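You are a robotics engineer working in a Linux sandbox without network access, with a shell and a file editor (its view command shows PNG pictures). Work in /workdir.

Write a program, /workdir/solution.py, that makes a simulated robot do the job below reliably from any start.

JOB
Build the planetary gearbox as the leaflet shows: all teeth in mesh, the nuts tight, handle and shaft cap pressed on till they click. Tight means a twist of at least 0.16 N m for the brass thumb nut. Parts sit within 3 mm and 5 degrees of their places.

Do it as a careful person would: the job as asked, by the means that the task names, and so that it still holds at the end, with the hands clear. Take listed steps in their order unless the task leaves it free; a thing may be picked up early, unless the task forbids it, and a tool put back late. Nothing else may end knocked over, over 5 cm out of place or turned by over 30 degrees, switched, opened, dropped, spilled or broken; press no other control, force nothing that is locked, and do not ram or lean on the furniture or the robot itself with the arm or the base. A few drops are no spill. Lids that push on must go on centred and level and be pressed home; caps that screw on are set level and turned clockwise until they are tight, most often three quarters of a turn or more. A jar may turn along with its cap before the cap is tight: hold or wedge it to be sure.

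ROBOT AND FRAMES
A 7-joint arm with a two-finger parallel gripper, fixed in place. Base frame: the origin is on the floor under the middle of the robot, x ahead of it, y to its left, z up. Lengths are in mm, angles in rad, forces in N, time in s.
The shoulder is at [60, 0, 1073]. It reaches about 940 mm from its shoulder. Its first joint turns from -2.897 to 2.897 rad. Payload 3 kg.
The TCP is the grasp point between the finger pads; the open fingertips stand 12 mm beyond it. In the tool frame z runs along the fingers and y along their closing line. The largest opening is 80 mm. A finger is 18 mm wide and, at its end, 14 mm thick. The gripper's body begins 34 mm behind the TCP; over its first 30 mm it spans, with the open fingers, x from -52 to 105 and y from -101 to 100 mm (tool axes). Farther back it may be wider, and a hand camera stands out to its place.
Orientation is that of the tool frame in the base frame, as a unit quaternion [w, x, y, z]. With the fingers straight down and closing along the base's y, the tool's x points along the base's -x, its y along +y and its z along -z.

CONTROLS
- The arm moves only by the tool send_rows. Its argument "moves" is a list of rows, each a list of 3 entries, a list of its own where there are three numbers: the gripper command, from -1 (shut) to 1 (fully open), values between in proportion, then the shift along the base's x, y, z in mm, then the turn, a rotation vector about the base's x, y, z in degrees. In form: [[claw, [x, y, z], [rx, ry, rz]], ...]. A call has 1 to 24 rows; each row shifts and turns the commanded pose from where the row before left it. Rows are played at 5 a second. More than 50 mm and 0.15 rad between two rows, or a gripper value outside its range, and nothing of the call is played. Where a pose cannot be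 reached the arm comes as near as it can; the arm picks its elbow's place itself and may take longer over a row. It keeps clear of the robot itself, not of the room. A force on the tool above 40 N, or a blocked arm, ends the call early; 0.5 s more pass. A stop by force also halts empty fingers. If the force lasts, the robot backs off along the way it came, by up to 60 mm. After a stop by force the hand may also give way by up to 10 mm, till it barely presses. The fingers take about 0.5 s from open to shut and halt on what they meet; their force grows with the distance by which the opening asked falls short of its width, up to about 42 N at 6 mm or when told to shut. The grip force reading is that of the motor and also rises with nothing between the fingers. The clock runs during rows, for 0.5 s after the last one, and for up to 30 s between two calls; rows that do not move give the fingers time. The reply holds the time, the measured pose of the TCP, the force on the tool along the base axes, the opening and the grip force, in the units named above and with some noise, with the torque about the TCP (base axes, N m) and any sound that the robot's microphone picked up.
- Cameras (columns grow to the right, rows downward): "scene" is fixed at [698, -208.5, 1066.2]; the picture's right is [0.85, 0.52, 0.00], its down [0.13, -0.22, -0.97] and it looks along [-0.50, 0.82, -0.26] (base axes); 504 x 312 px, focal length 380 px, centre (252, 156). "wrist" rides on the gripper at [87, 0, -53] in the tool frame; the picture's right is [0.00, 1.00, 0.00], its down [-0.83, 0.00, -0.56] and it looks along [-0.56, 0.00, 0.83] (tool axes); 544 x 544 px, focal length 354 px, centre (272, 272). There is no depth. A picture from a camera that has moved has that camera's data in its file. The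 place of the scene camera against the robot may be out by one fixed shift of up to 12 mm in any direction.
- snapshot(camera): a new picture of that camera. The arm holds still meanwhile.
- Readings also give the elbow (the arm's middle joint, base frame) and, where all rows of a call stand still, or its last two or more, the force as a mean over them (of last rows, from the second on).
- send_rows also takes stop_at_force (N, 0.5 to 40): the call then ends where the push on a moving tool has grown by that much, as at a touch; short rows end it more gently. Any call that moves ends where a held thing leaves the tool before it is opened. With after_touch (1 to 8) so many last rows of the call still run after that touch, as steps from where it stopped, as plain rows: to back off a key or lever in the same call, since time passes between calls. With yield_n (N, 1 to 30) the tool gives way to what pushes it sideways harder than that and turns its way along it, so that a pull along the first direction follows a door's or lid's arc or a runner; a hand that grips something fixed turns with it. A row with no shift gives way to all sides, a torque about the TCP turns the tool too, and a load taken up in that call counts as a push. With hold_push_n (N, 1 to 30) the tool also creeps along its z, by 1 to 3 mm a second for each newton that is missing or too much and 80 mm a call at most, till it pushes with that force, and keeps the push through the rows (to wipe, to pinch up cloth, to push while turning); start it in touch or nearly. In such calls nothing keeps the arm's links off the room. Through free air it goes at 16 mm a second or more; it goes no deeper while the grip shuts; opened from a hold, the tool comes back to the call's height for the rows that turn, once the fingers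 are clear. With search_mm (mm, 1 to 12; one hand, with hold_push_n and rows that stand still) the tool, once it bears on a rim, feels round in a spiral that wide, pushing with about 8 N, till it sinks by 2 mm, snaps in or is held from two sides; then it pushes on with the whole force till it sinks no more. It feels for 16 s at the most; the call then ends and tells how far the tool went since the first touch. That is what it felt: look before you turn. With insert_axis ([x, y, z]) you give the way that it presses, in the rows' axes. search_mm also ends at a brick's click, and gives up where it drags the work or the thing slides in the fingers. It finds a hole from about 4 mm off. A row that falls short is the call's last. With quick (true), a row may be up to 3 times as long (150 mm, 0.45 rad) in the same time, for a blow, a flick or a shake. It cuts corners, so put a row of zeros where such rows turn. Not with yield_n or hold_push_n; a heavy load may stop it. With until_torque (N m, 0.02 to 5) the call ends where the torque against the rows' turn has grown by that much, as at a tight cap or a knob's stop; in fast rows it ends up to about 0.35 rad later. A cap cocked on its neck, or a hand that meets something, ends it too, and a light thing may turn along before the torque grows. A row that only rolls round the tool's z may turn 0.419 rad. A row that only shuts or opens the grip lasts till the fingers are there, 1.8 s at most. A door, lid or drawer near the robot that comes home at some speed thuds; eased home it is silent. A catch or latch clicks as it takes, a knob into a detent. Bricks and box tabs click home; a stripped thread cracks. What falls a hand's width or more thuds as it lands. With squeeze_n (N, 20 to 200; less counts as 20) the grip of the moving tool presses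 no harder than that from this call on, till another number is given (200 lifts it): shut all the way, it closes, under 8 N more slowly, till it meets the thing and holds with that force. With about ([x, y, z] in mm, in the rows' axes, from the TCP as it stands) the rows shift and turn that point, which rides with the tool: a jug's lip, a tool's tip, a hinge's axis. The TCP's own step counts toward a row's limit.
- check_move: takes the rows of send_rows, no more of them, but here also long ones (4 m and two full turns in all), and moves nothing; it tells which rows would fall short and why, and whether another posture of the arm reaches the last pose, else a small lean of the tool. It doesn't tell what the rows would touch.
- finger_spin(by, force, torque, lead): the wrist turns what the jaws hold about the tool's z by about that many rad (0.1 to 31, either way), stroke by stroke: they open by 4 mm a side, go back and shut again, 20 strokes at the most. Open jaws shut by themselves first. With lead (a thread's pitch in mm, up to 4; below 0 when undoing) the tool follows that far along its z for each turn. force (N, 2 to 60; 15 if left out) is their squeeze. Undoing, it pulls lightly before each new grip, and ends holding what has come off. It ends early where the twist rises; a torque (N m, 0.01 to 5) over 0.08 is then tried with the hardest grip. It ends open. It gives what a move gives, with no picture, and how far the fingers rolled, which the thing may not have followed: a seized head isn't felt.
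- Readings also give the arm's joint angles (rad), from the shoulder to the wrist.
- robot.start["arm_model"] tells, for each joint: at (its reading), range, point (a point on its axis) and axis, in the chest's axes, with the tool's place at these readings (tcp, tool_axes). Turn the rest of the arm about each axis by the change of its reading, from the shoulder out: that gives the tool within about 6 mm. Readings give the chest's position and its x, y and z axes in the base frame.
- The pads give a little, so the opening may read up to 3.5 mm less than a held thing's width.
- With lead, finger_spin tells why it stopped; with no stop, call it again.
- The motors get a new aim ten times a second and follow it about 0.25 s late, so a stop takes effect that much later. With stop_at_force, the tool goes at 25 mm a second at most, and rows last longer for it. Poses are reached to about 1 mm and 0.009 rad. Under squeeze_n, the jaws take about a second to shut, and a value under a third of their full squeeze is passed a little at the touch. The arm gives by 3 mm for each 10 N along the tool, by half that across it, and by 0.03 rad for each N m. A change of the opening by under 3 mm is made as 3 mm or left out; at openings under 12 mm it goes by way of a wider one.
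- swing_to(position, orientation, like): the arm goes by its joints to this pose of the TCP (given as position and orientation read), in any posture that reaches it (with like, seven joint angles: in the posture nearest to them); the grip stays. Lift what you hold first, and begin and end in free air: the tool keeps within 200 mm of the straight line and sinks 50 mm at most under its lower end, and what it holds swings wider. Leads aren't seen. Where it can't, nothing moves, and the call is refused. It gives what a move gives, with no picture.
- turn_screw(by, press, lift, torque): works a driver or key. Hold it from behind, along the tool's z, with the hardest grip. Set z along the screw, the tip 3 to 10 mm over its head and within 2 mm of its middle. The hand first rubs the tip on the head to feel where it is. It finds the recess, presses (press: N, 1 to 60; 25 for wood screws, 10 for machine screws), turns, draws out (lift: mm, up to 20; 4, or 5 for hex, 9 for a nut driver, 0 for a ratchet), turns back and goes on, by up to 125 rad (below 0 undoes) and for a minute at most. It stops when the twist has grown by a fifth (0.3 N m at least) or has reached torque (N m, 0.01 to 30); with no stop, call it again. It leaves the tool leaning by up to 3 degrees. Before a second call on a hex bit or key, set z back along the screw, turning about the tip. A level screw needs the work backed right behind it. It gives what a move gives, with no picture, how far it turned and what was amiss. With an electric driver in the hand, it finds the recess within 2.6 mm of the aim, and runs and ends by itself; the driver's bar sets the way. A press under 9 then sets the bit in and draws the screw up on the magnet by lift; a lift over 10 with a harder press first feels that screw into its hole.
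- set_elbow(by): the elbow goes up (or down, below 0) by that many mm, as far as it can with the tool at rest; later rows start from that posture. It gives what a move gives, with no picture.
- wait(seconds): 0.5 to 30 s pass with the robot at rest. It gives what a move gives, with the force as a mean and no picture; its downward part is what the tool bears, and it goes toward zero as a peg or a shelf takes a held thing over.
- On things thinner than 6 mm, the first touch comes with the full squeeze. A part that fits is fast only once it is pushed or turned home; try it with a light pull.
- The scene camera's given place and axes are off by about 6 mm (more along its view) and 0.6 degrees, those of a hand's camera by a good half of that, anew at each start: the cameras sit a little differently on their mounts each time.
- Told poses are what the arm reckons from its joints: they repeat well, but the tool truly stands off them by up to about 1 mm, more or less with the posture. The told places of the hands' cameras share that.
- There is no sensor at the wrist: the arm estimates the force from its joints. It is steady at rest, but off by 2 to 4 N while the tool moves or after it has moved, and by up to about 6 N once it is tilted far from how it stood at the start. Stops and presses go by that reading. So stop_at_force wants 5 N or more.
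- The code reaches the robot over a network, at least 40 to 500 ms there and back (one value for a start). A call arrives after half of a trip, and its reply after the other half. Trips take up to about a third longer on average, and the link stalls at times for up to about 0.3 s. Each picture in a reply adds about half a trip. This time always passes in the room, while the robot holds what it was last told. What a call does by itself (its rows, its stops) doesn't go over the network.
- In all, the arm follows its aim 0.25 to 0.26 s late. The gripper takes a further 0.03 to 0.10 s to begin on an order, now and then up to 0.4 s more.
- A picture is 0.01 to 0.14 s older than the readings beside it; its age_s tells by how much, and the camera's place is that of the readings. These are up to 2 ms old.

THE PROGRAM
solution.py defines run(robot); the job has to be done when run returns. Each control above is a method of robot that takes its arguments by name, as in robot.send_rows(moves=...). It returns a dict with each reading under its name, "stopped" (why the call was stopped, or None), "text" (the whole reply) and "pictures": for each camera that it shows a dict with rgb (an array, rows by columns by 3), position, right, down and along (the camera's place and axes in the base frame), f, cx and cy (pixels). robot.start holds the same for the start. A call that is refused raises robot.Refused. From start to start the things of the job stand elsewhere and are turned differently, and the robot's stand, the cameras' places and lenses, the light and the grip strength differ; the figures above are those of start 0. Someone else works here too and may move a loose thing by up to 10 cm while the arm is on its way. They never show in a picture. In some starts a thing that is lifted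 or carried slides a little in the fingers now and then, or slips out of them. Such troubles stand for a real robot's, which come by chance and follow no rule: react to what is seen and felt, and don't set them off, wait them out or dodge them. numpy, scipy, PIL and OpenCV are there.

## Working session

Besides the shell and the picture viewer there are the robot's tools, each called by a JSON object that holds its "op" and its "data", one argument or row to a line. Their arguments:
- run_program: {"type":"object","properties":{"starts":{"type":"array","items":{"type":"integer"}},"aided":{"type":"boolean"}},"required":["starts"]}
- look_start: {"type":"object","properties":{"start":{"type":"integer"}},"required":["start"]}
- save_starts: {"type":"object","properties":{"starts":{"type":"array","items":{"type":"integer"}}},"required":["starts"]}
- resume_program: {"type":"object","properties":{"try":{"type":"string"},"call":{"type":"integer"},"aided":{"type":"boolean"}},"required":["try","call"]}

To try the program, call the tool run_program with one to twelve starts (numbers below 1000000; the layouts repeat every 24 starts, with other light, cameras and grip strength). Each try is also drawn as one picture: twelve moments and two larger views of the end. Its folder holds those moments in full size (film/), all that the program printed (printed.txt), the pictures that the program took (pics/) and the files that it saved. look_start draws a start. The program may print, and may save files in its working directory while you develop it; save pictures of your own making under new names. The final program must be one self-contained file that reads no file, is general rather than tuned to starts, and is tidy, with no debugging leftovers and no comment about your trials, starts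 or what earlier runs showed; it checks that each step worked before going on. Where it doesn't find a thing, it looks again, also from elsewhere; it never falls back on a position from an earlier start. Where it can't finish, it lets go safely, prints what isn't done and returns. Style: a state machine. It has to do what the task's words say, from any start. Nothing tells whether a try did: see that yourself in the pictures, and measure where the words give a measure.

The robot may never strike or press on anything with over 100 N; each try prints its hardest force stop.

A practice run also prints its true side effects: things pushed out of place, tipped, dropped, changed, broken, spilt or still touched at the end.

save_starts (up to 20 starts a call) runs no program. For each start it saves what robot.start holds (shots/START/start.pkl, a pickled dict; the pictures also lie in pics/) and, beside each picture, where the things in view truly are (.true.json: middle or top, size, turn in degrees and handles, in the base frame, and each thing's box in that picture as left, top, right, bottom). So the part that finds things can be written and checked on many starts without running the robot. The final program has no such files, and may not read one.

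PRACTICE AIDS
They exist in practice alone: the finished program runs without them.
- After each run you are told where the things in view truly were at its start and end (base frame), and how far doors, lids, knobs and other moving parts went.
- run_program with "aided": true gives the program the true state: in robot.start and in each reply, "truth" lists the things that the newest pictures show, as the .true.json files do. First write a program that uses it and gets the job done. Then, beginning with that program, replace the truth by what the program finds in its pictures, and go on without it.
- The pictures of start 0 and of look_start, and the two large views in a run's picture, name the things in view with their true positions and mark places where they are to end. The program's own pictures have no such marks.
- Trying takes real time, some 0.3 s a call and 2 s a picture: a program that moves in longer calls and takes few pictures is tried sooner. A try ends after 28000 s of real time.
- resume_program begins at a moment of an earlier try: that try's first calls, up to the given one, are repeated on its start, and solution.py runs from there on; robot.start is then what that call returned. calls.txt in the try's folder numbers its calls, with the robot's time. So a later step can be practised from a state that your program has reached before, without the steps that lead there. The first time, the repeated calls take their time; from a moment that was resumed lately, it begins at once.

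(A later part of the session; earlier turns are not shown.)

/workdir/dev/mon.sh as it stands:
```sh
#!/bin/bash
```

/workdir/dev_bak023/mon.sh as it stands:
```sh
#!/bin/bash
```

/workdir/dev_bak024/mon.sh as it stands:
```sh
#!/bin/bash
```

```bash
cd /workdir; cat dev/m1_geometry.py dev/m2_shape.py dev/m3_parts.py
```

```text
import functools
import itertools

import cv2
import numpy as np
from scipy import ndimage
from scipy.spatial.transform import Rotation

# ----------------------------------------------------------------------------------------------
# Geometry. Poses are 4 x 4 matrices, lengths are in mm and angles in degrees.
# ----------------------------------------------------------------------------------------------

UP = np.array([0.0, 0.0, 1.0])


def unit(v):
    v = np.asarray(v, float)
    return v / np.maximum(np.linalg.norm(v, axis=-1, keepdims=True), 1e-12)


def shift(*xyz):
    pose = np.eye(4)
    pose[:3, 3] = xyz[0] if len(xyz) == 1 else xyz
    return pose


def turn(axis, angle):
    pose = np.eye(4)
    axis = np.eye(3)["xyz".index(axis)] if isinstance(axis, str) else unit(axis)
    pose[:3, :3] = Rotation.from_rotvec(axis * angle, degrees=True).as_matrix()
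    return pose


def nudge(step):
    """The pose that a shift and a rotation vector (six numbers) make."""
    pose = shift(step[:3])
    pose[:3, :3] = Rotation.from_rotvec(step[3:6], degrees=True).as_matrix()
    return pose


def difference(pose, start):
    """The shift and the rotation vector, in the outer frame, that lead from start to pose."""
    rotation = Rotation.from_matrix(pose[:3, :3] @ start[:3, :3].T).as_rotvec(degrees=True)
    return np.r_[pose[:3, 3] - start[:3, 3], rotation]


def moved(pose, step):
    """The inverse of difference: the pose after a shift and a turn about its own origin."""
    result = nudge(np.r_[0, 0, 0, step[3:6]]) @ pose
    result[:3, 3] = pose[:3, 3] + step[:3]
    return result


def inverse(pose):
    result = np.eye(4)
    result[:3, :3] = pose[:3, :3].T
    result[:3, 3] = -pose[:3, :3].T @ pose[:3, 3]
    return result


def apply(pose, points):
    return np.asarray(points, float) @ pose[:3, :3].T + pose[:3, 3]


def polar(radius, angle, z=0.0):
    return np.array([radius * np.cos(np.radians(angle)), radius * np.sin(np.radians(angle)), z])


def bearing_of(vector):
    return float(np.degrees(np.arctan2(vector[1], vector[0])))


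def yaw_of(pose):
    return bearing_of(pose[:3, 0])


def tilt_of(pose):
    return float(np.degrees(np.arccos(np.clip(pose[2, 2], -1, 1))))


def wrap(angle, period=360.0):
    return (angle + period / 2) % period - period / 2


def apart(a, b):
    """The level distance between two poses or points."""
    a, b = (np.asarray(v)[:2, 3] if np.ndim(v) == 2 else np.asarray(v)[:2] for v in (a, b))
    return float(np.linalg.norm(a - b))


def level(pose):
    """The same pose with its z axis set upright."""
    return moved(pose, np.r_[0, 0, 0, swing(pose[:3, 2], UP)])


def swing(a, b):
    """The shortest rotation vector that takes direction a to direction b."""
    normal = np.cross(a, b)
    return unit(normal) * np.degrees(np.arctan2(np.linalg.norm(normal), np.dot(a, b)))


# ----------------------------------------------------------------------------------------------
# Shapes. Every part is a stack of upright prisms, some of them holes.
# ----------------------------------------------------------------------------------------------

def circle(diameter, centre=(0, 0), corners=None):
    corners = corners or int(np.clip(diameter * 3, 48, 240))
    angles = np.arange(corners) * 2 * np.pi / corners
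    return np.c_[np.cos(angles), np.sin(angles)] * diameter / 2 + np.asarray(centre)[:2]


def rotated(outline, angle):
    return np.asarray(outline, float) @ turn("z", angle)[:2, :2].T


def box(x0, x1, y0, y1):
    return np.array([[x0, y0], [x1, y0], [x1, y1], [x0, y1]], float)


def toothed(count, flank, phase=0.0):
    """A gear's outline from one flank of a tooth, given as rising (radius, half width) pairs."""
    tooth = [(r, -w) for r, w in flank] + [(r, w) for r, w in flank[::-1]]
    return np.vstack([rotated(tooth, phase + 360.0 * k / count) for k in range(count)])


class Shape:
    """A rigid body: a map of its columns for solid tests and samples of its edges and faces."""

    CELL = 0.2

    def __init__(self, solids, holes=(), marks=(), spacing=1.0):
        self.prisms = [(o, z0, z1, 1) for o, z0, z1 in solids] + [(o, z0, z1, -1) for o, z0, z1 in holes]
        corners = np.vstack([prism[0] for prism in self.prisms])
        self.origin = corners.min(0) - 1
        self._map_columns(np.ceil((corners.max(0) + 1 - self.origin) / self.CELL).astype(int))
        self.bottom, self.top = min(s[1] for s in solids), max(s[2] for s in solids)
        self.radius = float(np.linalg.norm(corners, axis=1).max())
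        self.middle = np.array([0, 0, (self.bottom + self.top) / 2])
        self.reach = float(np.hypot(self.radius, (self.top - self.bottom) / 2))
        self._sample(spacing)
        self.cloud = np.vstack([self.point[self.sharp][::2], self.skin[::7]])
        for outline, z, facing in marks:
            self._paint(np.c_[outline, np.full(len(outline), z)], facing)

    def _map_columns(self, size):
        self.low = np.full(size[::-1], np.inf, np.float32)
        self.high = -self.low
        for outline, z0, z1, sign in self.prisms:
            mask = np.zeros(self.low.shape, np.uint8)
            cv2.fillPoly(mask, [np.round((outline - self.origin) / self.CELL * 16).astype(np.int32)], 1, shift=4)
            mask = mask > 0
            if sign > 0:
                self.low[mask] = np.minimum(self.low[mask], z0)
                self.high[mask] = np.maximum(self.high[mask], z1)
            else:
                from_below, from_above = mask & (self.low > z0 - 0.01), mask & (self.high < z1 + 0.01)
                self.low[from_below] = z1
                self.high[from_above] = z0

    def contains(self, points):
        cell = np.round((points[..., :2] - self.origin) / self.CELL).astype(int)
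        column = np.clip(cell[..., 0], 0, self.low.shape[1] - 1)
        row = np.clip(cell[..., 1], 0, self.low.shape[0] - 1)
        return (points[..., 2] > self.low[row, column]) & (points[..., 2] < self.high[row, column])

    def _sample(self, spacing):
        edges, faces = [], []
        for index, (outline, z0, z1, sign) in enumerate(self.prisms):
            start = np.c_[outline, np.zeros(len(outline))]
            side = np.roll(start, -1, 0) - start
            length = np.linalg.norm(side, axis=1)
            normal = sign * np.cross(unit(side), UP)
            ends = np.cumsum(length)
            along = (np.arange(int(ends[-1] / spacing)) + 0.5) * ends[-1] / int(ends[-1] / spacing)
            k = np.searchsorted(ends, along)
            rim = start[k] + unit(side)[k] * (along - ends[k] + length[k])[:, None]
            for z, facing in ((z0, -sign), (z1, sign)) if sign > 0 else ((z0, -1), (z1, 1)):
                edges.append((rim + z * UP, unit(side)[k], normal[k], np.tile(facing * UP, (len(k), 1)), index))
            before = np.roll(normal, 1, 0)
            convex = sign * np.cross(before, normal)[:, 2] > -0.1
            for z in np.arange(z0 + spacing / 2, z1, spacing):
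                edges.append((start[convex] + z * UP, np.tile(UP, (convex.sum(), 1)), before[convex], normal[convex], index))
            for z in np.arange(z0 + spacing, z1 - spacing / 2, 2 * spacing):
                faces.append((rim[::2] + z * UP, normal[k][::2]))
        point, tangent, first, second = (np.vstack([e[i] for e in edges]) for i in range(4))
        prism = np.concatenate([np.full(len(e[0]), e[4]) for e in edges])
        sharp = np.sum(first * second, 1) < 0.8
        real = self.contains(point - 0.35 * (first + second)) & ~self.contains(point + 0.35 * (first + second))
        for a, b in ((first, second), (second, first)):
            real &= ~(sharp & self.contains(point + 0.45 * a - 0.35 * b))
        self.point, self.tangent, self.first, self.second, self.sharp, self.prism = (
            values[real] for values in (point, tangent, first, second, sharp, prism))
        stride = int(1.5 * spacing / self.CELL)
        rows, columns = np.nonzero((self.high > self.low)[::stride, ::stride])
        xy = np.c_[columns, rows] * stride * self.CELL + self.origin
        for heights, facing in ((self.high, UP), (self.low, -UP)):
            faces.append((np.c_[xy, heights[rows * stride, columns * stride]], np.tile(facing, (len(xy), 1))))
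        skin, outward = (np.vstack([f[i] for f in faces]) for i in range(2))
        bare = self.contains(skin - 0.35 * outward) & ~self.contains(skin + 0.35 * outward)
        self.skin, self.outward = skin[bare], outward[bare]

    def _paint(self, line, facing):
        """Adds a line where the colour changes on a level face."""
        normal = np.tile(facing * UP, (len(line), 1))
        self.point = np.vstack([self.point, line])
        self.tangent = np.vstack([self.tangent, unit(np.roll(line, -1, 0) - np.roll(line, 1, 0))])
        self.first, self.second = np.vstack([self.first, normal]), np.vstack([self.second, normal])
        self.sharp = np.r_[self.sharp, np.ones(len(line), bool)]
        self.prism = np.r_[self.prism, np.full(len(line), -1)]

    def meets(self, points, rays):
        """Tells for each point whether its ray meets the body (all in the body's frame)."""
        nearest = np.sum((self.middle - points) * rays, 1)
        half = self.reach ** 2 - np.sum((self.middle - points) ** 2, 1) + nearest ** 2
        near = np.nonzero((half > 0) & (nearest + np.sqrt(np.abs(half)) > 0))[0]
        met = np.zeros(len(points), bool)
        if len(near):
            enter = np.maximum(nearest[near] - np.sqrt(half[near]), 0)
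            leave = nearest[near] + np.sqrt(half[near])
            steps = np.linspace(0, 1, int(np.clip(2 * self.reach, 40, 110))) ** 1.5
            depth = enter[:, None] + (leave - enter)[:, None] * steps
            met[near] = self.contains(points[near, None] + rays[near, None] * depth[..., None]).any(1)
        return met


# ----------------------------------------------------------------------------------------------
# The parts, each in its own frame: z from its underside, x along its first arm, lug or tooth.
# ----------------------------------------------------------------------------------------------

THIRDS = (0, 120, 240)
POST_RADIUS, PIN_RADIUS, CRANK_RADIUS = 74.0, 36.0, 40.0
TEETH = toothed(12, [(13.1, 1.6), (17, 1.8), (20.85, 0.5)])


def rod(diameter, bottom, top, centre=(0, 0)):
    return circle(diameter, centre), bottom, top


def rods(diameter, bottom, top, radius):
    return [rod(diameter, bottom, top, polar(radius, angle)) for angle in THIRDS]


def spokes(length, bottom, top):
    return [(rotated(box(0, length, -7.9, 7.9), angle), bottom, top) for angle in THIRDS]


def hexagon(across, bottom, top):
    return rotated(circle(across / np.cos(np.pi / 6), corners=6), 30), bottom, top


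FOOT = Shape([rod(175.6, 1.5, 12), rod(7.63, 12, 85.9), *rods(15.6, 12, 25.8, POST_RADIUS),
              *rods(7.63, 25.8, 60.4, POST_RADIUS), *rods(5.9, 60.4, 72.3, POST_RADIUS)], spacing=1.5)
COLLAR = Shape([rod(21.8, 0.2, 7.8)], [rod(8.7, 0.2, 7.8)], spacing=0.7)
CARRIER = Shape([rod(25.6, 0.2, 5.8), *spokes(43.8, 0.2, 5.8), *rods(7.65, 5.8, 23.3, PIN_RADIUS)], [rod(8.3, 0.2, 5.8)])
BEARING = Shape([rod(21.8, 0.1, 6.9)], [rod(8.5, 0.1, 6.9)], spacing=0.7,
                marks=[(circle(d), z, facing) for d in (11.2, 18.4) for z, facing in ((0.1, -1), (6.9, 1))])
RING = Shape([rod(131.6, 0.15, 13.85), *rods(21.6, 0.15, 13.85, POST_RADIUS)],
             [(toothed(36, [(51.8, 3.9), (57, 2.0)], 5), 0.15, 13.85), *rods(9.8, 0.15, 13.85, POST_RADIUS)])
PLANET = Shape([(TEETH, 0.3, 11.8), rod(28.3, 0.3, 12.9), rod(19.55, 12.9, 23.3)],
               [rod(22.4, 0.3, 7), rod(9.8, 7, 23.3)], spacing=0.8)
SUN = Shape([(TEETH, 0.2, 12.4), rod(28.3, 0.2, 13.4), rod(20, 13.4, 37.2), hexagon(15, 37.2, 49.3)],
            [rod(8.4, 0.2, 49.3)], spacing=0.8)
HEXAGON = Shape([hexagon(15, 37.2, 49.3)], [rod(8.4, 37.2, 49.3)], spacing=0.6)
SLEEVE = Shape([rod(15.85, 0.1, 13.9)], [rod(8.35, 0.1, 13.9)], spacing=0.7)
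BRIDGE = Shape([rod(37.5, 0.25, 7.75), *spokes(POST_RADIUS, 0.25, 7.75), *rods(21.7, 0.25, 7.75, POST_RADIUS)],
               [rod(22.5, 0.25, 7.75), *rods(9.8, 0.25, 7.75, POST_RADIUS)])
NUT = Shape([rod(15, 0.1, 2.8), rod(23.2, 2.8, 12.8)], [rod(6.6, 0.1, 12.8)], spacing=0.7)
CRANK = Shape([rod(26.9, 0.1, 10), (box(-34.7, 48.75, -7.9, 7.9), 0.1, 10), rod(28.2, 0.1, 14.5, (-34.7, 0)),
               rod(6.9, 10, 23.2, (CRANK_RADIUS, 0))], [hexagon(15.7, 0.1, 10)])
CAP = Shape([rod(17.65, 0.1, 12.3)], [rod(8, 0.1, 10)], spacing=0.7)
HANDLE = Shape([rod(17.5, 0.1, 21.8), rod(14.5, 21.8, 23.7)], [rod(7.5, 0.1, 14)], spacing=0.7)

FINGER = Shape([(box(-9.3, 9.3, -0.3, 14.5), -6.5, 12.3)]
               + [(box(-10.5, 10.5, 7.5 + 2.2 * k, 16 + 2 * k), -9.5 - 3 * k, -6.5 - 3 * k) for k in range(12)], spacing=2)
FINGER_LINES = (((9.1, 1.5, 9.75), (9.1, 11.5, 9.75)), ((-9.1, 1.5, -5.15), (-9.1, 6.5, -5.15)),
                ((9.1, 9.38, 8.25), (9.1, 9.49, -3.65)), ((9.1, 14.15, 8.25), (9.1, 14.28, -3.65)))


def finger_places(gap):
    return [turn("z", side) @ shift(0, gap / 2, 0) for side in (0, 180)]


def finger_edges(gap):
    """Points on the fingers' edges that the hand camera sees, and their directions (tool frame)."""
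    point = np.vstack([np.linspace(a, b, 16) for a, b in FINGER_LINES]) + [0, gap / 2, 0]
    tangent = np.vstack([np.tile(unit(np.subtract(b, a)), (16, 1)) for a, b in FINGER_LINES])
    return np.vstack([point, point * [1, -1, 1]]), np.vstack([tangent, tangent * [1, -1, 1]])


def ramp(value, low, high):
    return np.clip((value - low) / (high - low), 0, 1)


def tinted(hue, strength, width=13.0):
    """A paint: how well a picture's hue, saturation and brightness agree with a colour."""
    return lambda h, s, b: np.exp(-0.5 * (wrap(h - hue) / width) ** 4) * ramp(s, 0.45 * strength, strength)


def grey(dark, dim, bright, glaring):
    return lambda h, s, b: ramp(s, 0.26, 0.12) * ramp(b, dark, dim) * ramp(b, glaring, bright)


def brass(h, s, b):
    """Polished brass is yellow, or white where it mirrors a lamp."""
    return np.maximum(tinted(-80, 0.7, 17)(h, s - 0.45 * ramp(s, 0.7, 0.4) * s, b), ramp(b, 0.9, 1.0))


def round_grips(height, width):
    return [((0, 0, height), yaw, width) for yaw in range(0, 360, 15)]


def arm_grips(height, radii):
    return [(polar(r, a, height), a + side, 16) for r in radii for a in THIRDS for side in (0, 180)]


SIGHTS = np.array([polar(np.sqrt(1 - z * z), 137.5 * k, z) for k, z in enumerate(np.linspace(-0.995, 0.995, 200))])


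class Kind:
    """A sort of part: how it looks, after what turn it looks the same, and where it can be held."""

    def __init__(self, name, shape, paint, period=0, grips=(), count=1, reversible=False, painted=None):
        self.name, self.shape, self.paint, self.period = name, shape, paint, period
        self.grips, self.count, self.reversible = grips, count, reversible
        self.painted = painted(shape.skin) if painted else 1.0
        self.template = self._template()

    @functools.lru_cache(maxsize=None)
    def outlook(self, index):
        """As seen along one of the SIGHTS: points on the painted faces that show, and points just outside the contour."""
        shape, sight, chance = self.shape, SIGHTS[index], np.random.default_rng(0)

        def clear(points, weights, count, back):
            points = points[chance.choice(len(points), count, p=weights / weights.sum())]
            hidden = shape.meets(points - back * sight, np.tile(sight, (count, 1)))
            return np.resize(points[~hidden] if not hidden.all() else points, (80, 3))
        facing = (np.maximum(shape.outward @ sight, 0) + 1e-6) * self.painted
        contour = (shape.first @ sight) * (shape.second @ sight) <= 0
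        across = np.cross(shape.tangent, sight)[contour]
        outside = unit(across) * np.sign(np.sum(across * (shape.first + shape.second)[contour], 1))[:, None]
        return np.array([clear(shape.skin + 0.4 * shape.outward, facing, 110, 0),
                         clear(shape.point[contour] + 2.2 * outside, np.linalg.norm(across, axis=1), 160, 2 * shape.reach)], np.float32)

    def _template(self):
        """The part from above, averaged over all turns and less its mean, on a 2 mm grid."""
        line = np.arange(-int(self.shape.radius / 2) - 4, int(self.shape.radius / 2) + 5) * 2.0
        radius = np.hypot(*np.meshgrid(line, line))
        rings = np.arange(0, line[-1] + 1)
        points = np.array([[polar(r, a, self.shape.bottom + 3) for a in range(0, 360, 3)] for r in rings])
        cover = np.interp(radius, rings, self.shape.contains(points).mean(1))
        inside = (radius <= line[-1]) & (radius >= line[-1] - 20 if self.shape is FOOT else True)
        template = (cover - cover[inside].mean()) * inside
        return (template / np.sum(template * cover)).astype(np.float32)


KINDS = {kind.name: kind for kind in (
    Kind("carrier", CARRIER, tinted(-83, 0.85), 120, arm_grips(1, (29,)), painted=lambda p: p[:, 2] < 6),
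    Kind("crank", CRANK, tinted(-5, 0.6), 360, [((0, 0, 1.5), yaw, 27) for yaw in (0, 180)]),
    Kind("bridge", BRIDGE, tinted(130, 0.4, 16), 120, arm_grips(0.5, (31, 50)), reversible=True),
    Kind("ring", RING, grey(-1.6, -0.6, 0.45, 0.9), 120, reversible=True, grips=[
        (polar(58.6, a + b, 2), a + b + side, 14.5) for a in THIRDS for b in range(25, 100, 10) for side in (90, -90)]),
    Kind("planet", PLANET, tinted(-45, 0.65), 30, round_grips(14.5, 20), 3),
    Kind("sun", SUN, tinted(180, 0.45, 16), 60, round_grips(26, 20)),
    Kind("collar", COLLAR, tinted(60, 0.4, 18), 0, round_grips(1.5, 22), reversible=True),
    Kind("cap", CAP, tinted(-146, 0.55), 0, round_grips(3, 18)),
    Kind("nut", NUT, brass, 0, round_grips(3.5, 24), 3),
    Kind("bearing", BEARING, tinted(-8, 0.45, 16), 0, round_grips(0, 22), 3, True,
         lambda p: np.abs(np.hypot(p[:, 0], p[:, 1]) - 7.4) < 1.4),
    Kind("sleeve", SLEEVE, grey(-0.9, 0.45, 2, 3), 0, round_grips(3, 16), 3, True),
    Kind("handle", HANDLE, grey(-9, -8, -0.9, -0.4), 0, round_grips(9, 18)))}
BASE = Kind("foot", FOOT, lambda h, s, b: ramp(b, 0.8, -2.2), 120)
CLOTH = tinted(180, 0.3, 25)


def wood(h, s, b):
    return tinted(-60, 0.26, 16)(h, s, b) * ramp(s, 0.6, 0.48)
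```

```bash
cd /workdir; for d in runs/024_start* runs/023_start* runs/022_start*; do echo $d $(ls -l --time-style=full-iso $d | awk 'NR>1{print $7}' | sort | sed -n '1p;$p' | cut -c1-8) $(wc -l < $d/calls.txt) $(tail -1 $d/calls.txt | cut -c1-60); done; cat dev/build.py; cat dev/x9.py; df -h /workdir | tail -1; nproc; free -m
```

```text
runs/024_start0 00:00:00 03:10:13 784 784 1384.6 s send_rows
runs/024_start1 00:00:00 02:43:56 630 630 1265.2 s send_rows
runs/024_start26 00:00:00 02:54:22 1122 1122 2585.5 s send_rows
runs/024_start27 00:00:00 02:37:43 989 989 1694.2 s send_rows
runs/024_start29 00:00:00 02:43:09 1018 1018 1953.9 s send_rows
runs/024_start4 00:00:00 03:13:41 821 821 1399.0 s send_rows
runs/024_start7 00:00:00 04:26:14 1116 1116 2204.5 s send_rows
runs/023_start2 00:00:00 01:44:50 264 264 765.4 s send_rows
runs/023_start6 00:00:00 01:44:06 346 346 683.3 s send_rows
runs/023_start7 00:00:00 01:48:56 351 351 986.8 s send_rows
runs/022_start0 00:00:00 00:48:51 172 172 303.4 s send_rows
runs/022_start1 00:00:00 00:45:54 117 117 222.8 s send_rows
runs/022_start2 00:00:00 01:24:27 583 583 1171.5 s send_rows
runs/022_start4 00:00:00 01:01:16 389 389 629.2 s send_rows
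runs/022_start6 00:00:00 01:23:58 674 674 1180.6 s send_rows
runs/022_start7 00:00:00 01:00:08 406 406 813.9 s send_rows
"""build.py [extra.py ...] -> /workdir/solution.py (dev build);  build.py final -> clean build"""
import glob,sys,re
final=sys.argv[1:]==['final']
src=''.join(open(f).read() for f in sorted(glob.glob('/workdir/dev/m[0-9]*_*.py')))
if final:
    src=''.join(l for l in src.splitlines(True) if not l.rstrip().endswith('# dev'))
    src=re.sub(r'return keep\((.*)\)\n',r'return \1\n',src)
elif sys.argv[1:2]==['resume']:
    src+='\n'+open('/workdir/dev/devhead.py').read()+f'''
def run(robot):
    job,first=restore(_Counted(robot),{sys.argv[2]!r},{int(sys.argv[3])}); job.first=first
    experiment(job)
def experiment(job): job.run()
'''+''.join('\n'+open(f).read() for f in sys.argv[4:])
else:
    src+='\n'+open('/workdir/dev/devhead.py').read()+''.join('\n'+open(f).read() for f in sys.argv[1:])
compile(src,'solution.py','exec')
open('/workdir/solution.py','w').write(src); print(len(src.splitlines()),'lines')
import os as _os, time as _time, random as _random
NAMES=dict(collar='collar',carrier='carrier',bearing='ball bearing',ring='ring gear',planet='planet gear',sun='sun gear',sleeve='sleeve',bridge='bridge',nut='nut',crank='crank',cap='cap',handle='handle')
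def truth(job,tag):
    name=job.box.step.kind.name; out=[]
    for cam in ('scene',):
        for t in job.robot.snapshot(camera=cam).get("truth") or []:
            if name in t['name'] and 'stand' not in t['name'] and not(name=='crank' and 'handle' in t['name']): out.append((t.get('centre'),t.get('tilt')))
    note("TRUTH",tag,name,out)
class Drops(Job):
    """pick, drop on the way, recover until it is held in a way that fits, put back"""
    todo=None
    def run(self):
        self.rng=_random.Random(int(_os.getcwd().split('start')[-1]))
        return Job.run(self)
    def choose(self):
        b=self.box
        if self.todo is None:
            self.all={s.kind.name:s for s in b.steps[::-1]}
            self.todo=list(TODO); self.rng.shuffle(self.todo); return self.next_one
        b.crank.phase=-240; self.hexagon_seen=True; self.carrier_turn=lambda:0; self.freeing_turn=lambda p:0
        return Job.choose(self)
    def next_one(self):
        note("REAL",_time.time(),_time.process_time())
        while self.todo and not any(p.kind.name==self.todo[-1] for p in self.loose): self.todo.pop()
        if not self.todo: self.todo=False; return self.withdraw
        self.box.steps=[self.all[self.todo.pop()]]; self.dropped=False
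        self.setbacks=self.blocked=self.misses=0; self.started=False; self.part=None
        return self.choose
    def carry(self):
        arm=self.arm; step=self.box.step
        if self.dropped or not self.placing(self.held,self.width):
            place=self.placing(self.held,self.width)
            if not place: return self.set_down
            truth(self,"recovered"); note("RESULT ok",step.kind.name,"setbacks",self.setbacks)
            self.set_down(); return self.next_one
        self.dropped=True
        place=self.placing(self.held,self.width)
        goal=shift(0,0,94-step.height)@self.box.seat(step,place[1])@inverse(self.held)
        if self.rng.random()<0.55 and step.kind.period<=60: goal=goal@turn('y',self.rng.choice((-25,40)))
        follow=arm.follow; plan=[]
        arm.follow=lambda c:plan.extend(c) or True
        self.travel(goal); del arm.follow
        poses=[]; play=arm.play; arm.play=lambda p:poses.extend(p); arm.follow(plan); del arm.play
        ok=[k for k,p in enumerate(poses) if apart(p,self.box.foot)>self.rng.choice((70,100,100,120)) and k>=2] or [2]
        k=self.rng.choice(ok[len(ok)//3:]); poses=poses[:k+2][:24]
        steps=[difference(p,q) for q,p in zip([arm.aim]+poses,poses)]
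        arm.call("send_rows",moves=[[-1 if i<k else 0.3,s[:3].tolist(),s[3:].tolist()] for i,s in enumerate(steps)]); arm.opening=52
        arm.call("wait",seconds=2); note("TESTDROP",step.kind.name,"from foot",round(apart(arm.pose,self.box.foot))); truth(self,"dropped")
        raise Dropped
    def withdraw(self):
        if self.todo is False or self.todo is None: return Job.withdraw(self)
        truth(self,"stuck"); note("RESULT STUCK",self.box.step.kind.name); Job.withdraw(self); self.held=None
        if self.part in self.loose: self.lost=self.part; self.part.kind=type('K',(),dict(name='lost',shape=self.part.kind.shape))()
        return self.next_one
TODO=['nut']*4+['planet']*3+['sleeve']*2+['bearing']*2+['sun','cap','cap','handle','collar','carrier','crank','ring','bridge']
class Timed(Job):
    def choose(self):
        note("REAL",_time.time(),_time.process_time()); return Job.choose(self)
def run(robot):
    (Drops if int(_os.getcwd().split('start')[-1])>=24 else Timed)(_Counted(robot)).run()
/dev/vda        252G  8.0G   74G  10% /
2
               total        used        free      shared  buff/cache   available
Mem:            3984         335        3700          13         145        3649
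Swap:              0           0           0
```

```bash
cd /workdir; cat dev/ck.py dev/ed.py dev/lg.py dev/rv.py dev/b1.py dev/b2.py; ls dev
```

```text
"""helpers: load a checkpoint offline"""
exec(open('/workdir/dev/rv.py').read().split("if __name__")[0])
exec(open('/workdir/dev/devhead.py').read())
def note(*a):
    if VERB[0]: print(*a)
VERB=[0]
def mark(*a): pass
class _R:
    class Refused(Exception): pass
def ck(run,call,state=None):
    job,_=restore(_R(),run,call,state); return job
def edit(path,*pairs):
    path='/workdir/dev/'+path; s=open(path).read()
    for old,new in pairs:
        if isinstance(old,tuple):
            assert s.count(old[0])==1,(path,old[0],s.count(old[0]))
            a=s.index(old[0]); b=s.index(old[1],a+1) if old[1] else len(s); s=s[:a]+new+s[b:]
        else:
            assert s.count(old)==1,(path,old,s.count(old)); s=s.replace(old,new)
    open(path,'w').write(s)
"""lg.py RUN [from_call to_call] : compact log. Without a range: one line per part attempt."""
import sys,re
L=open(f'/workdir/runs/{sys.argv[1]}/log.txt').read().split('\n')
if len(sys.argv)==2:
    out='';last=None
    for l in L:
        if l.startswith('====='):
            w=l.split()
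            if w[1]=='choose' or last is None: out+=f'\n{w[-1]:>4} t{float(w[3]):.0f} {w[2]}:'
            else: out+=' '+w[1][:5]
            last=w[1]
        elif l.startswith('SETBACK'): out+=' <'+l[8:30]+'>'
        elif l.startswith('DROPPED'): out+=' !DROP'
        elif 'thud' in l: out+=' (thud)'
        elif 'out of reach' in l: out+=' (reach)'
    print(out)
else:
    a,b=int(sys.argv[2]),int(sys.argv[3]); on=False; full='-v' in sys.argv
    for l in L:
        if l.startswith('====='): on=a<=int(l.split()[-1])<b
        if not on or l.startswith('   miss'): continue
        if l.startswith('send_rows'):
            if not full and 'hold_push' not in l and re.search(r'q7 \S+ *(mean force.*)?$',l): continue
            l=re.sub(r"'insert_axis': \[.*?\]|'yield_n': 2, |mean force: \[.*?\]|send_rows | T\[.*?\]",'',l)
        print(re.sub(r' +',' ',re.sub(r'(\.\d\d)\d+',r'\1',l.replace('np.float64','')))[:230])
"""rv.py RUN tag... : montage of marks (e.g. 017_hover) or plain views (17)"""
exec(open('/workdir/dev/core.py').read())
def load(run,n,cam=None):
    d=pickle.load(open(f'/workdir/runs/{run}/v{n:03d}.pkl','rb'))
    if cam is None: cam=Camera(); cam.mount=d['mount']
    E=d['tool']@NOMINAL_MOUNT
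    v=View(dict(rgb=d['rgb'],f=d['f'],cx=d['centre'][0]+.5,cy=d['centre'][1]+.5,position=E[:3,3],right=E[:3,0],down=E[:3,1],along=E[:3,2]),cam,d['gap']); v.number=n
    return v
def marks(run,n):
    return [(f.split('_')[-1][:-4],)+pickle.load(open(f,'rb')) for f in sorted(glob.glob(f'/workdir/runs/{run}/m{n:03d}_*.pkl'))]
def panel(run,n,size=440,half=None,dots=True):
    v=load(run,n); ms=marks(run,n); pts=[];cols=[];centre=np.array([272,272.]);h=272
    if ms:
        _,_,mount,bodies=ms[-1]; v.camera.mount=mount; bodies=[(globals()[k],p) for k,p in bodies]
        for i,(S,P) in enumerate(bodies):
            if not dots: break
            o=Outline.of(v,S,P,bodies[:i]+bodies[i+1:],reach=3,most=260 if S.radius<30 else 500)
            if len(o.start): m,t=o.match(0*o.start[:,0],.8); pts+=list(o.start); cols+=[(0,255,0) if a>.25 else (255,0,255) for a in t]
        S,P=bodies[-1]; centre=v.project(apply(P,S.middle)); h=half or np.clip(S.radius*7+40,110,272)
        if h>=272: centre=np.array([272,272.])
    im=draw(v,np.array(pts+[[-99,-99]]),size,half=h,centre=centre,cols=cols+[(0,0,0)])
    cv2.putText(im,f'{n} '+(ms[-1][0] if ms else ''),(4,16),0,.55,(255,255,255),2); return im
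if __name__=='__main__':
    run=sys.argv[1]; a=sys.argv[2:]; dots='-n' not in a; half=272 if '-w' in a else None
    ns=[int(x) for x in a if x[0]!='-']
    k=3 if len(ns) in(1,2,3,5,6,9) else 4
    mont([panel(run,n,440 if k==3 else 330,half,dots) for n in ns],min(k,len(ns)))
"""survey benchmark: detect again, compare with the run's own first list"""
exec(open('/workdir/dev/ck.py').read())
import re,time,multiprocessing as mp
def one(run):
    f=sorted(glob.glob(f'/workdir/runs/{run}/c*_choose.pkl'))[0]; job=ck(run,int(f.split('/c')[-1][:4]),'choose'); n=len(VIEWS)
    old=job.loose; job.loose=[]; views=[load(run,k,job.arm.camera) for k in range(n-12,n)]; t=time.process_time()
    for kind in KINDS.values(): job.detect(kind,views,job.box.foot[:3,3],560,[job.room.table+BOARD+min(0.6*kind.shape.top,16)])
    same=lambda a,b:a.kind is b.kind and np.linalg.norm(a.middle-b.middle)<5 and abs(wrap(tilt_of(a.pose)-tilt_of(b.pose),180))<8
    d=lambda p:(p.kind.name,p.middle.round(),round(tilt_of(p.pose)))
    return run,len(old),len(job.loose),round(time.process_time()-t),'lost',[d(p) for p in old if not any(same(p,q) for q in job.loose)],'new',[d(q) for q in job.loose if not any(same(p,q) for p in old)]
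runs=sys.argv[1:] or '021_start3 021_start5 022_start2 022_start6 023_start7 024_start0 024_start1 024_start4 024_start7 024_start26 024_start27 024_start29'.split()
with mp.Pool(2) as P:
    for r in P.imap(one,runs): print(*r)
"""drop benchmark"""
exec(open('/workdir/dev/ck.py').read())
import re,time,multiprocessing as mp
def cases(run):
    L=open(f'/workdir/runs/{run}/log.txt').read().split('\n'); out=[]
    for i,l in enumerate(L):
        if l.startswith('TESTDROP'):
            p=np.array([float(x) for x in re.search(r'p\[(.*?)\]',L[i-1])[1].split(',')]); name=l.split()[1]
            tr=eval(L[i+1].split(name,1)[1]); n=next(int(x.split()[1]) for x in L[i:] if x.startswith('VIEW'))
            call=int(next(x for x in L[i:] if x.startswith('=====')).split()[-1])
            out.append((run,call,name,n,p,tr))
    return out
def setup(c):
    run,call,name,n,p,tr=c
    f=[f for f in sorted(glob.glob(f'/workdir/runs/{run}/c*.pkl')) if int(f.split('/c')[-1][:4])<=call and os.path.getsize(f)>3000]
    for g in f[::-1]:
        try: job=ck(run,int(g.split('/c')[-1][:4]),g.split('/c')[-1][5:-4]); break
        except Exception as e: pass
    kind=KINDS[name]; same=[q for q in job.loose if q.kind is kind]
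    if len(same)>=kind.count: job.loose=[q for q in job.loose if q.kind is not kind]
    return job,kind,[load(run,k,job.arm.camera) for k in range(n,n+3)]
class Drops(Job): pass
def one(c):
    run,call,name,n,p,tr=c; job,kind,views=setup(c); t=time.process_time(); job.last_seen=p; job.box.steps=[s for s in Gearbox().steps if s.kind is kind][:1]
    job.locate_gearbox(views)
    new=job.detect(kind,views,p,150,job.room.table+np.arange(8,90,12),True)
    s=f'{run[-2:]} {call:4} v{n:<3} {name:8} {time.process_time()-t:.0f}s '
    for q in new[:1]:
        m=min(tr,key=lambda x:np.linalg.norm(q.middle-x[0]),default=None)
        s+=f'{q.middle.round()} {tilt_of(q.pose):.0f} | '+(f'{np.linalg.norm(q.middle-m[0]):.0f} mm {m[1]}' if m else '')
    return s+('' if new else f'NONE {[x for x in tr if apart(x[0],p)<150]}')
if __name__=='__main__':
    runs=[a for a in sys.argv[1:] if '_' in a] or ['024_start26','024_start27','024_start29']; names=[a for a in sys.argv[1:] if '_' not in a]
    C=[c for r in runs for c in cases(r) if not names or c[2] in names]
    with mp.Pool(2) as P:
        for r in P.imap(one,C): print(r)
b1.py
b2.py
build.py
cal0.pkl
ck.py
colstat.py
core.py
devhead.py
dt.py
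ed.py
fit0.pkl
label.py
labels.pkl
lg.py
lib0.py
m1_geometry.py
m2_shape.py
m3_parts.py
m4_vision.py
m4b_search.py
m4c_clutter.py
m5_arm.py
m6_plan.py
m7_job.py
mon.sh
mont.py
rv.py
shapefit.py
t1.py
t10.py
t11.py
t12.py
t13.py
t14.py
t15.py
t16.py
t17.py
t18.py
t19.py
t2.py
t3.py
t4.py
t5.py
t6.py
t7.py
t8.py
t9.py
tw.py
x1.py
x2.py
x3.py
x4.py
x5.py
x6.py
x7.py
x8.py
x9.py
```

```bash
cd /workdir; for r in 0 1 4 7 26 27 29; do echo $r $(grep REAL runs/024_start$r/log.txt | sed -n '1p;$p' | tr '\n' ' ') views $(grep -c ^VIEW runs/024_start$r/log.txt); done; cat dev/devhead.py; ls -l --time-style=full-iso runs/024_start7 | awk 'NR>1{print $6,$7,$9}' | sort | sed -n '1,3p;200p;400p;$p'
```

```text
0 REAL 1798682744.3499136 21.891764595 REAL 1798686581.4663756 148.915578036 views 144
1 REAL 1798682742.6386704 19.189246695 REAL 1798684814.7554145 124.487663575 views 158
4 REAL 1798682755.902183 40.055064002 REAL 1798686789.3048172 218.043531585 views 163
7 REAL 1798682734.1377485 22.59302919 REAL 1798690990.2785316 197.347554425 views 173
26 REAL 1798682740.958562 19.252134343 REAL 1798685622.7021163 567.176055731 views 336
27 REAL 1798682709.970127 21.403569523 REAL 1798684634.7672658 407.693575327 views 323
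29 REAL 1798682721.4507015 22.247001494 REAL 1798684950.1424801 517.167055881 views 298
import pickle as _pickle
_LOG=[None]; VIEWS=[]
np.set_printoptions(precision=2,suppress=True,linewidth=200)
def note(*a):
    if _LOG[0] is None: _LOG[0]=open('log.txt','a')
    print(*a,file=_LOG[0],flush=True)
def brief(r):
    skip=('clock','position','orientation','force','ft_torque','finger_gap','gripper_force','joint angles','elbow','chest','joints allow')
    extra=[l for l in r['text'].split('\n') if not l.startswith(skip) and l.strip()]
    return 't%.1f p%s F%s T%s gap%.1f q7 %.2f %s'%(r['clock'],r['position'],r['force'],r['ft_torque'],r['finger_gap'],r['joint angles'][6],' | '.join(extra)[:600])
def keep(view):
    view.number=len(VIEWS); VIEWS.append(0)
    _pickle.dump(dict(rgb=view.rgb.astype(np.uint8),tool=view.tool,gap=view.gap,f=view.focal,centre=view.centre,mount=view.camera.mount),open('v%03d.pkl'%view.number,'wb'))
    note('VIEW',view.number)
    return view
def mark(view,tag,bodies):
    _pickle.dump((view.number,view.camera.mount,[([k for k,v in globals().items() if v is s and k.isupper()][0],p) for s,p in bodies]),open('m%03d_%s.pkl'%(view.number,tag),'wb'))
CALLS=[0]
class _Counted:
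    def __init__(s,robot): s._r=robot; s.start=robot.start; s.Refused=robot.Refused
    def __getattr__(s,name):
        f=getattr(s._r,name)
        def g(**k):
            r=f(**k); CALLS[0]+=1; return r
        return g
def _named():
    d={'S'+k:v for k,v in globals().items() if isinstance(v,Shape) and k.isupper()}; d.update({'K'+k:v for k,v in KINDS.items()}); return d
def checkpoint(job,state):
    ids={id(v):k for k,v in _named().items()}; ids[id(job.robot)]='robot'
    if job.room is not None and not getattr(job.room,'_saved',0):
        _pickle.dump(job.room.__dict__,open('room.pkl','wb')); job.room._saved=1
    if job.room is not None: ids[id(job.room)]='room'
    classes={id(v):'C'+k for k,v in globals().items() if isinstance(v,type)}
    class P(_pickle.Pickler):
        def persistent_id(s,o): return ids.get(id(o)) or (classes.get(id(o)) if isinstance(o,type) and o.__module__==Job.__module__ else None)
    reply=job.arm.reply; job.arm.reply={k:v for k,v in reply.items() if k not in('pictures','truth')}
    try: P(open('c%04d_%s.pkl'%(CALLS[0],state.__name__),'wb')).dump(({k:v for k,v in job.__dict__.items() if not callable(v) or k=='robot'},state.__name__,len(VIEWS)))
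    except Exception as e: note('no checkpoint',e)
    job.arm.reply=reply
def restore(robot,run,call,state=None):
    import glob
    names=_named(); names['robot']=robot
    room=Surroundings.__new__(Surroundings); room.__dict__=_pickle.load(open(f'/workdir/runs/{run}/room.pkl','rb')); room._saved=0; names['room']=room
    class U(_pickle.Unpickler):
        def persistent_load(s,k): return globals()[k[1:]] if k[0]=='C' else names[k]
    import os
    f=sorted(glob.glob(f'/workdir/runs/{run}/c{call:04d}_{state or "*"}.pkl'),key=os.path.getmtime)[0]
    d,name,views=U(open(f,'rb')).load()
    job=Job.__new__(Job)
    try: Job.__init__(job,type('R',(),{'start':dict(d['arm'].reply,arm_model={'point':[[60,0,0]]})})())
    except Exception as e: pass
    job.__dict__.update(d); CALLS[0]=call; VIEWS[:]=[0]*views
    return job,getattr(job,name,None)
def run(robot):
    Job(_Counted(robot)).run()
1970-01-01 00:00:00.000000000 calls.txt
1970-01-01 00:00:00.000000000 film.png
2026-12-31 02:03:56.055242029 solution.py
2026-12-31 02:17:03.805803756 v068.pkl
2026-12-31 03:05:55.372363491 c0703_spin.pkl
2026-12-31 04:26:14.345370724 film
```

```bash
cd /workdir; ls -l --time-style=full-iso runs/024_start7/c*_choose.pkl runs/024_start7/c*_report.pkl| awk '{print substr($7,1,8),$9}' | sed 's/runs.024_start7.//' | tr '\n' ' '; echo; echo;  ls -l --time-style=full-iso runs/024_start0/c*_choose.pkl runs/024_start0/c*_report.pkl| awk '{print substr($7,1,8),$9}' | sed 's/runs.024_start0.//' | tr '\n' ' '; python dev/lg.py 024_start7 | tail -22
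```

```text
02:05:34 c0034_choose.pkl 02:06:03 c0042_choose.pkl 02:06:37 c0062_choose.pkl 02:08:10 c0116_choose.pkl 02:09:59 c0154_choose.pkl 02:10:13 c0164_choose.pkl 02:12:04 c0204_choose.pkl 02:14:07 c0243_choose.pkl 02:14:21 c0252_choose.pkl 02:16:01 c0285_choose.pkl 02:16:51 c0308_choose.pkl 02:17:06 c0316_choose.pkl 02:18:13 c0339_choose.pkl 02:18:42 c0351_choose.pkl 02:19:47 c0374_choose.pkl 02:20:51 c0391_choose.pkl 02:21:43 c0412_choose.pkl 02:22:28 c0431_choose.pkl 02:23:07 c0449_choose.pkl 02:23:55 c0468_choose.pkl 02:42:05 c0573_choose.pkl 02:52:39 c0635_choose.pkl 03:36:05 c0871_choose.pkl 03:36:14 c0875_choose.pkl 03:37:18 c0892_choose.pkl 03:37:23 c0894_choose.pkl 03:40:30 c0928_choose.pkl 03:41:00 c0937_choose.pkl 03:41:29 c0943_choose.pkl 03:42:14 c0956_choose.pkl 04:02:58 c1018_choose.pkl 04:23:10 c1075_choose.pkl 04:25:32 c1116_report.pkl 

02:05:44 c0034_choose.pkl 02:06:21 c0052_choose.pkl 02:07:11 c0085_choose.pkl 02:08:55 c0125_choose.pkl 02:10:47 c0166_choose.pkl 02:12:37 c0204_choose.pkl 02:13:23 c0223_choose.pkl 02:14:06 c0246_choose.pkl 02:15:08 c0269_choose.pkl 02:15:29 c0277_choose.pkl 02:15:45 c0285_choose.pkl 02:16:18 c0299_choose.pkl 02:17:23 c0320_choose.pkl 02:18:25 c0337_choose.pkl 02:19:16 c0355_choose.pkl 02:20:11 c0373_choose.pkl 02:20:52 c0394_choose.pkl 02:21:33 c0413_choose.pkl 02:35:09 c0500_choose.pkl 02:52:18 c0612_choose.pkl 03:00:33 c0665_choose.pkl 03:00:42 c0669_choose.pkl 03:01:33 c0686_choose.pkl 03:01:38 c0688_choose.pkl 03:04:16 c0722_choose.pkl 03:04:46 c0731_choose.pkl 03:05:09 c0735_choose.pkl 03:05:48 c0748_choose.pkl 03:09:41 c0779_choose.pkl 03:09:48 c0784_report.pkl  308 t571 planet: appro searc <it cannot be found>
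 316 t587 planet: appro take carry align align lower relea retre check
 339 t627 planet: appro take carry set_d <it cannot be held in a>
 351 t656 planet: appro take carry align align lower relea retre check
 374 t695 sun: appro take carry align lower relea retre check
 391 t725 sleeve: appro take carry align lower relea retre check
 412 t762 sleeve: appro take carry align lower relea retre check
 431 t796 sleeve: appro take carry align lower relea retre check
 449 t829 bridge: appro take carry align lower relea retre check
 468 t860 nut: appro take carry align align lower spin tight spin tight retre check
 573 t1057 nut: appro take carry align align lower spin tight spin tight retre check
 635 t1203 nut: appro take carry align align lower spin tight spin tight spin tight spin tight spin tight retre check
 871 t1601 crank: sight
 875 t1611 crank: appro take carry align lower relea retre check
 892 t1641 cap: tell_
 894 t1646 cap: appro take carry align align start press retre check
 928 t1711 handle: steer <the crank does not sta>
 937 t1724 handle: tell_
 943 t1752 handle: appro take carry set_d <it cannot be held in a>
 956 t1790 handle: appro take carry align align start back_ <it does not go onto it> carry align align start back_ <it does not go onto it> carry align align start back_ <it does not go onto it> set_d <it cannot be held in a>
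1018 t1948 handle: appro take carry align align start back_ <it does not go onto it> carry align align start back_ <it does not go onto it> carry align align start back_ <it does not go onto it> set_d <it cannot be held in a>
1075 t2113 handle: appro take carry align <the gearbox cannot be > carry align <the gearbox cannot be > carry align <the gearbox cannot be > carry align <the gearbox cannot be > carry align <the gearbox cannot be > withd repor
```

```bash
cd /workdir; grep -h TWIST runs/024_start{0,1,4,7}/log.txt | cut -c1-220; cat dev/tw.py; cat dev/mon.sh
```

```text
TWIST 0.28 [ 0.14  0.23  0.12  0.09  0.11  0.09 -0.04 -0.03  0.14  0.16  0.3   0.27  0.14  0.26  0.19  0.15  0.07  0.06 -0.07 -0.19 -0.01  0.08  0.15  0.23]
TWIST 0.09 [ 0.13  0.3   0.27  0.3   0.24  0.28  0.26 -0.01 -0.03  0.01  0.14  0.09  0.25  0.24  0.26  0.23  0.26  0.02  0.03 -0.05  0.01 -0.08 -0.16 -0.02]
TWIST 0.16 [-0.18  0.08]
TWIST 0.36 [-0.1  -0.08 -0.03  0.09  0.19]
TWIST 0.28 [-0.15 -0.1  -0.17 -0.11  0.05 -0.    0.1 ]
TWIST 0.36 [-0.04  0.04 -0.04 -0.1  -0.09  0.15  0.19  0.2 ]
TWIST 0.25 [-0.05 -0.15 -0.02  0.25]
TWIST 0.19 [0.01 0.23 0.3 ]
TWIST 0.15 [ 0.02 -0.06  0.07 -0.12  0.06  0.14  0.22  0.11  0.09  0.22  0.14  0.11  0.16  0.17  0.12  0.1   0.26  0.29]
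TWIST 0.2 [ 0.04  0.13  0.09  0.07 -0.07  0.01  0.17  0.08  0.11  0.22  0.19  0.18  0.14  0.15  0.14  0.11  0.18  0.15  0.27  0.38]
TWIST 0.16 [-0.15  0.02  0.08  0.04  0.04  0.1 ]
TWIST 0.14 [ 0.09  0.13  0.13  0.14  0.07  0.03 -0.06 -0.02 -0.06  0.09  0.24  0.24  0.28  0.18  0.12  0.08  0.11  0.16  0.04  0.03  0.08  0.05  0.13  0.17]
TWIST 0.06 [-0.07  0.1   0.11  0.17]
TWIST 0.29 [0.02 0.28]
TWIST 0.23 [-0.06  0.15  0.09  0.24]
TWIST 0.16 [ 0.11  0.2   0.21  0.1   0.02  0.06  0.11 -0.01 -0.02  0.19  0.25  0.27  0.31  0.27  0.17  0.07  0.1   0.09  0.12  0.04 -0.03  0.02  0.12  0.19]
TWIST 0.24 [0.02 0.02 0.   0.13 0.23 0.3 ]
TWIST 0.17 [0.02 0.27]
TWIST 0.29 [ 0.04 -0.05  0.2   0.26  0.34]
TWIST 0.15 [-0.11 -0.01  0.15]
TWIST 0.19 [ 0.    0.04  0.02 -0.08  0.06 -0.03  0.2   0.26]
TWIST 0.16 [ 0.16  0.19  0.16  0.15  0.05  0.06  0.08  0.09  0.23  0.28  0.21  0.22  0.13  0.06  0.02  0.03  0.01 -0.07  0.11  0.18  0.23  0.3   0.23  0.21]
TWIST 0.17 [ 0.18  0.07  0.18  0.1   0.15 -0.04 -0.04 -0.    0.08  0.19  0.24  0.29  0.27  0.31  0.12  0.16  0.07  0.02 -0.08  0.04  0.08  0.14  0.27  0.19]
TWIST 0.24 [ 0.13  0.14  0.15  0.18  0.06 -0.02 -0.03 -0.02  0.01  0.15  0.13  0.11  0.04  0.07  0.02  0.08  0.04 -0.   -0.1  -0.08  0.04  0.26  0.26  0.31]
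import sys,re
for run in sys.argv[1:]:
    L=open(f'/workdir/runs/{run}/log.txt').read().split('\n'); st=None; row=[]
    for l in L:
        if l.startswith('====='):
            if row: print(' ',st,' '.join(row)); row=[]
            st=l.split()[1]
            if st=='lower' and 'nut' in l: print(run,l)
        m=re.search(r'p\[.*?, .*?, (.*?)\] F.*T\[.*?, .*?, (.*?)\] gap(\S+)',l)
        if m and st=='spin' and float(m[3])<30: row.append(f'{float(m[2]):.2f}/{m[3]}/z{m[1][1:]}')
        if m and st=='tighten':
            if l.startswith('wait'): row.append(f'{prev:.0f},{100*float(m[2]):.0f}/{m[3][1:]}')
            prev=100*float(m[2])
#!/bin/bash
```

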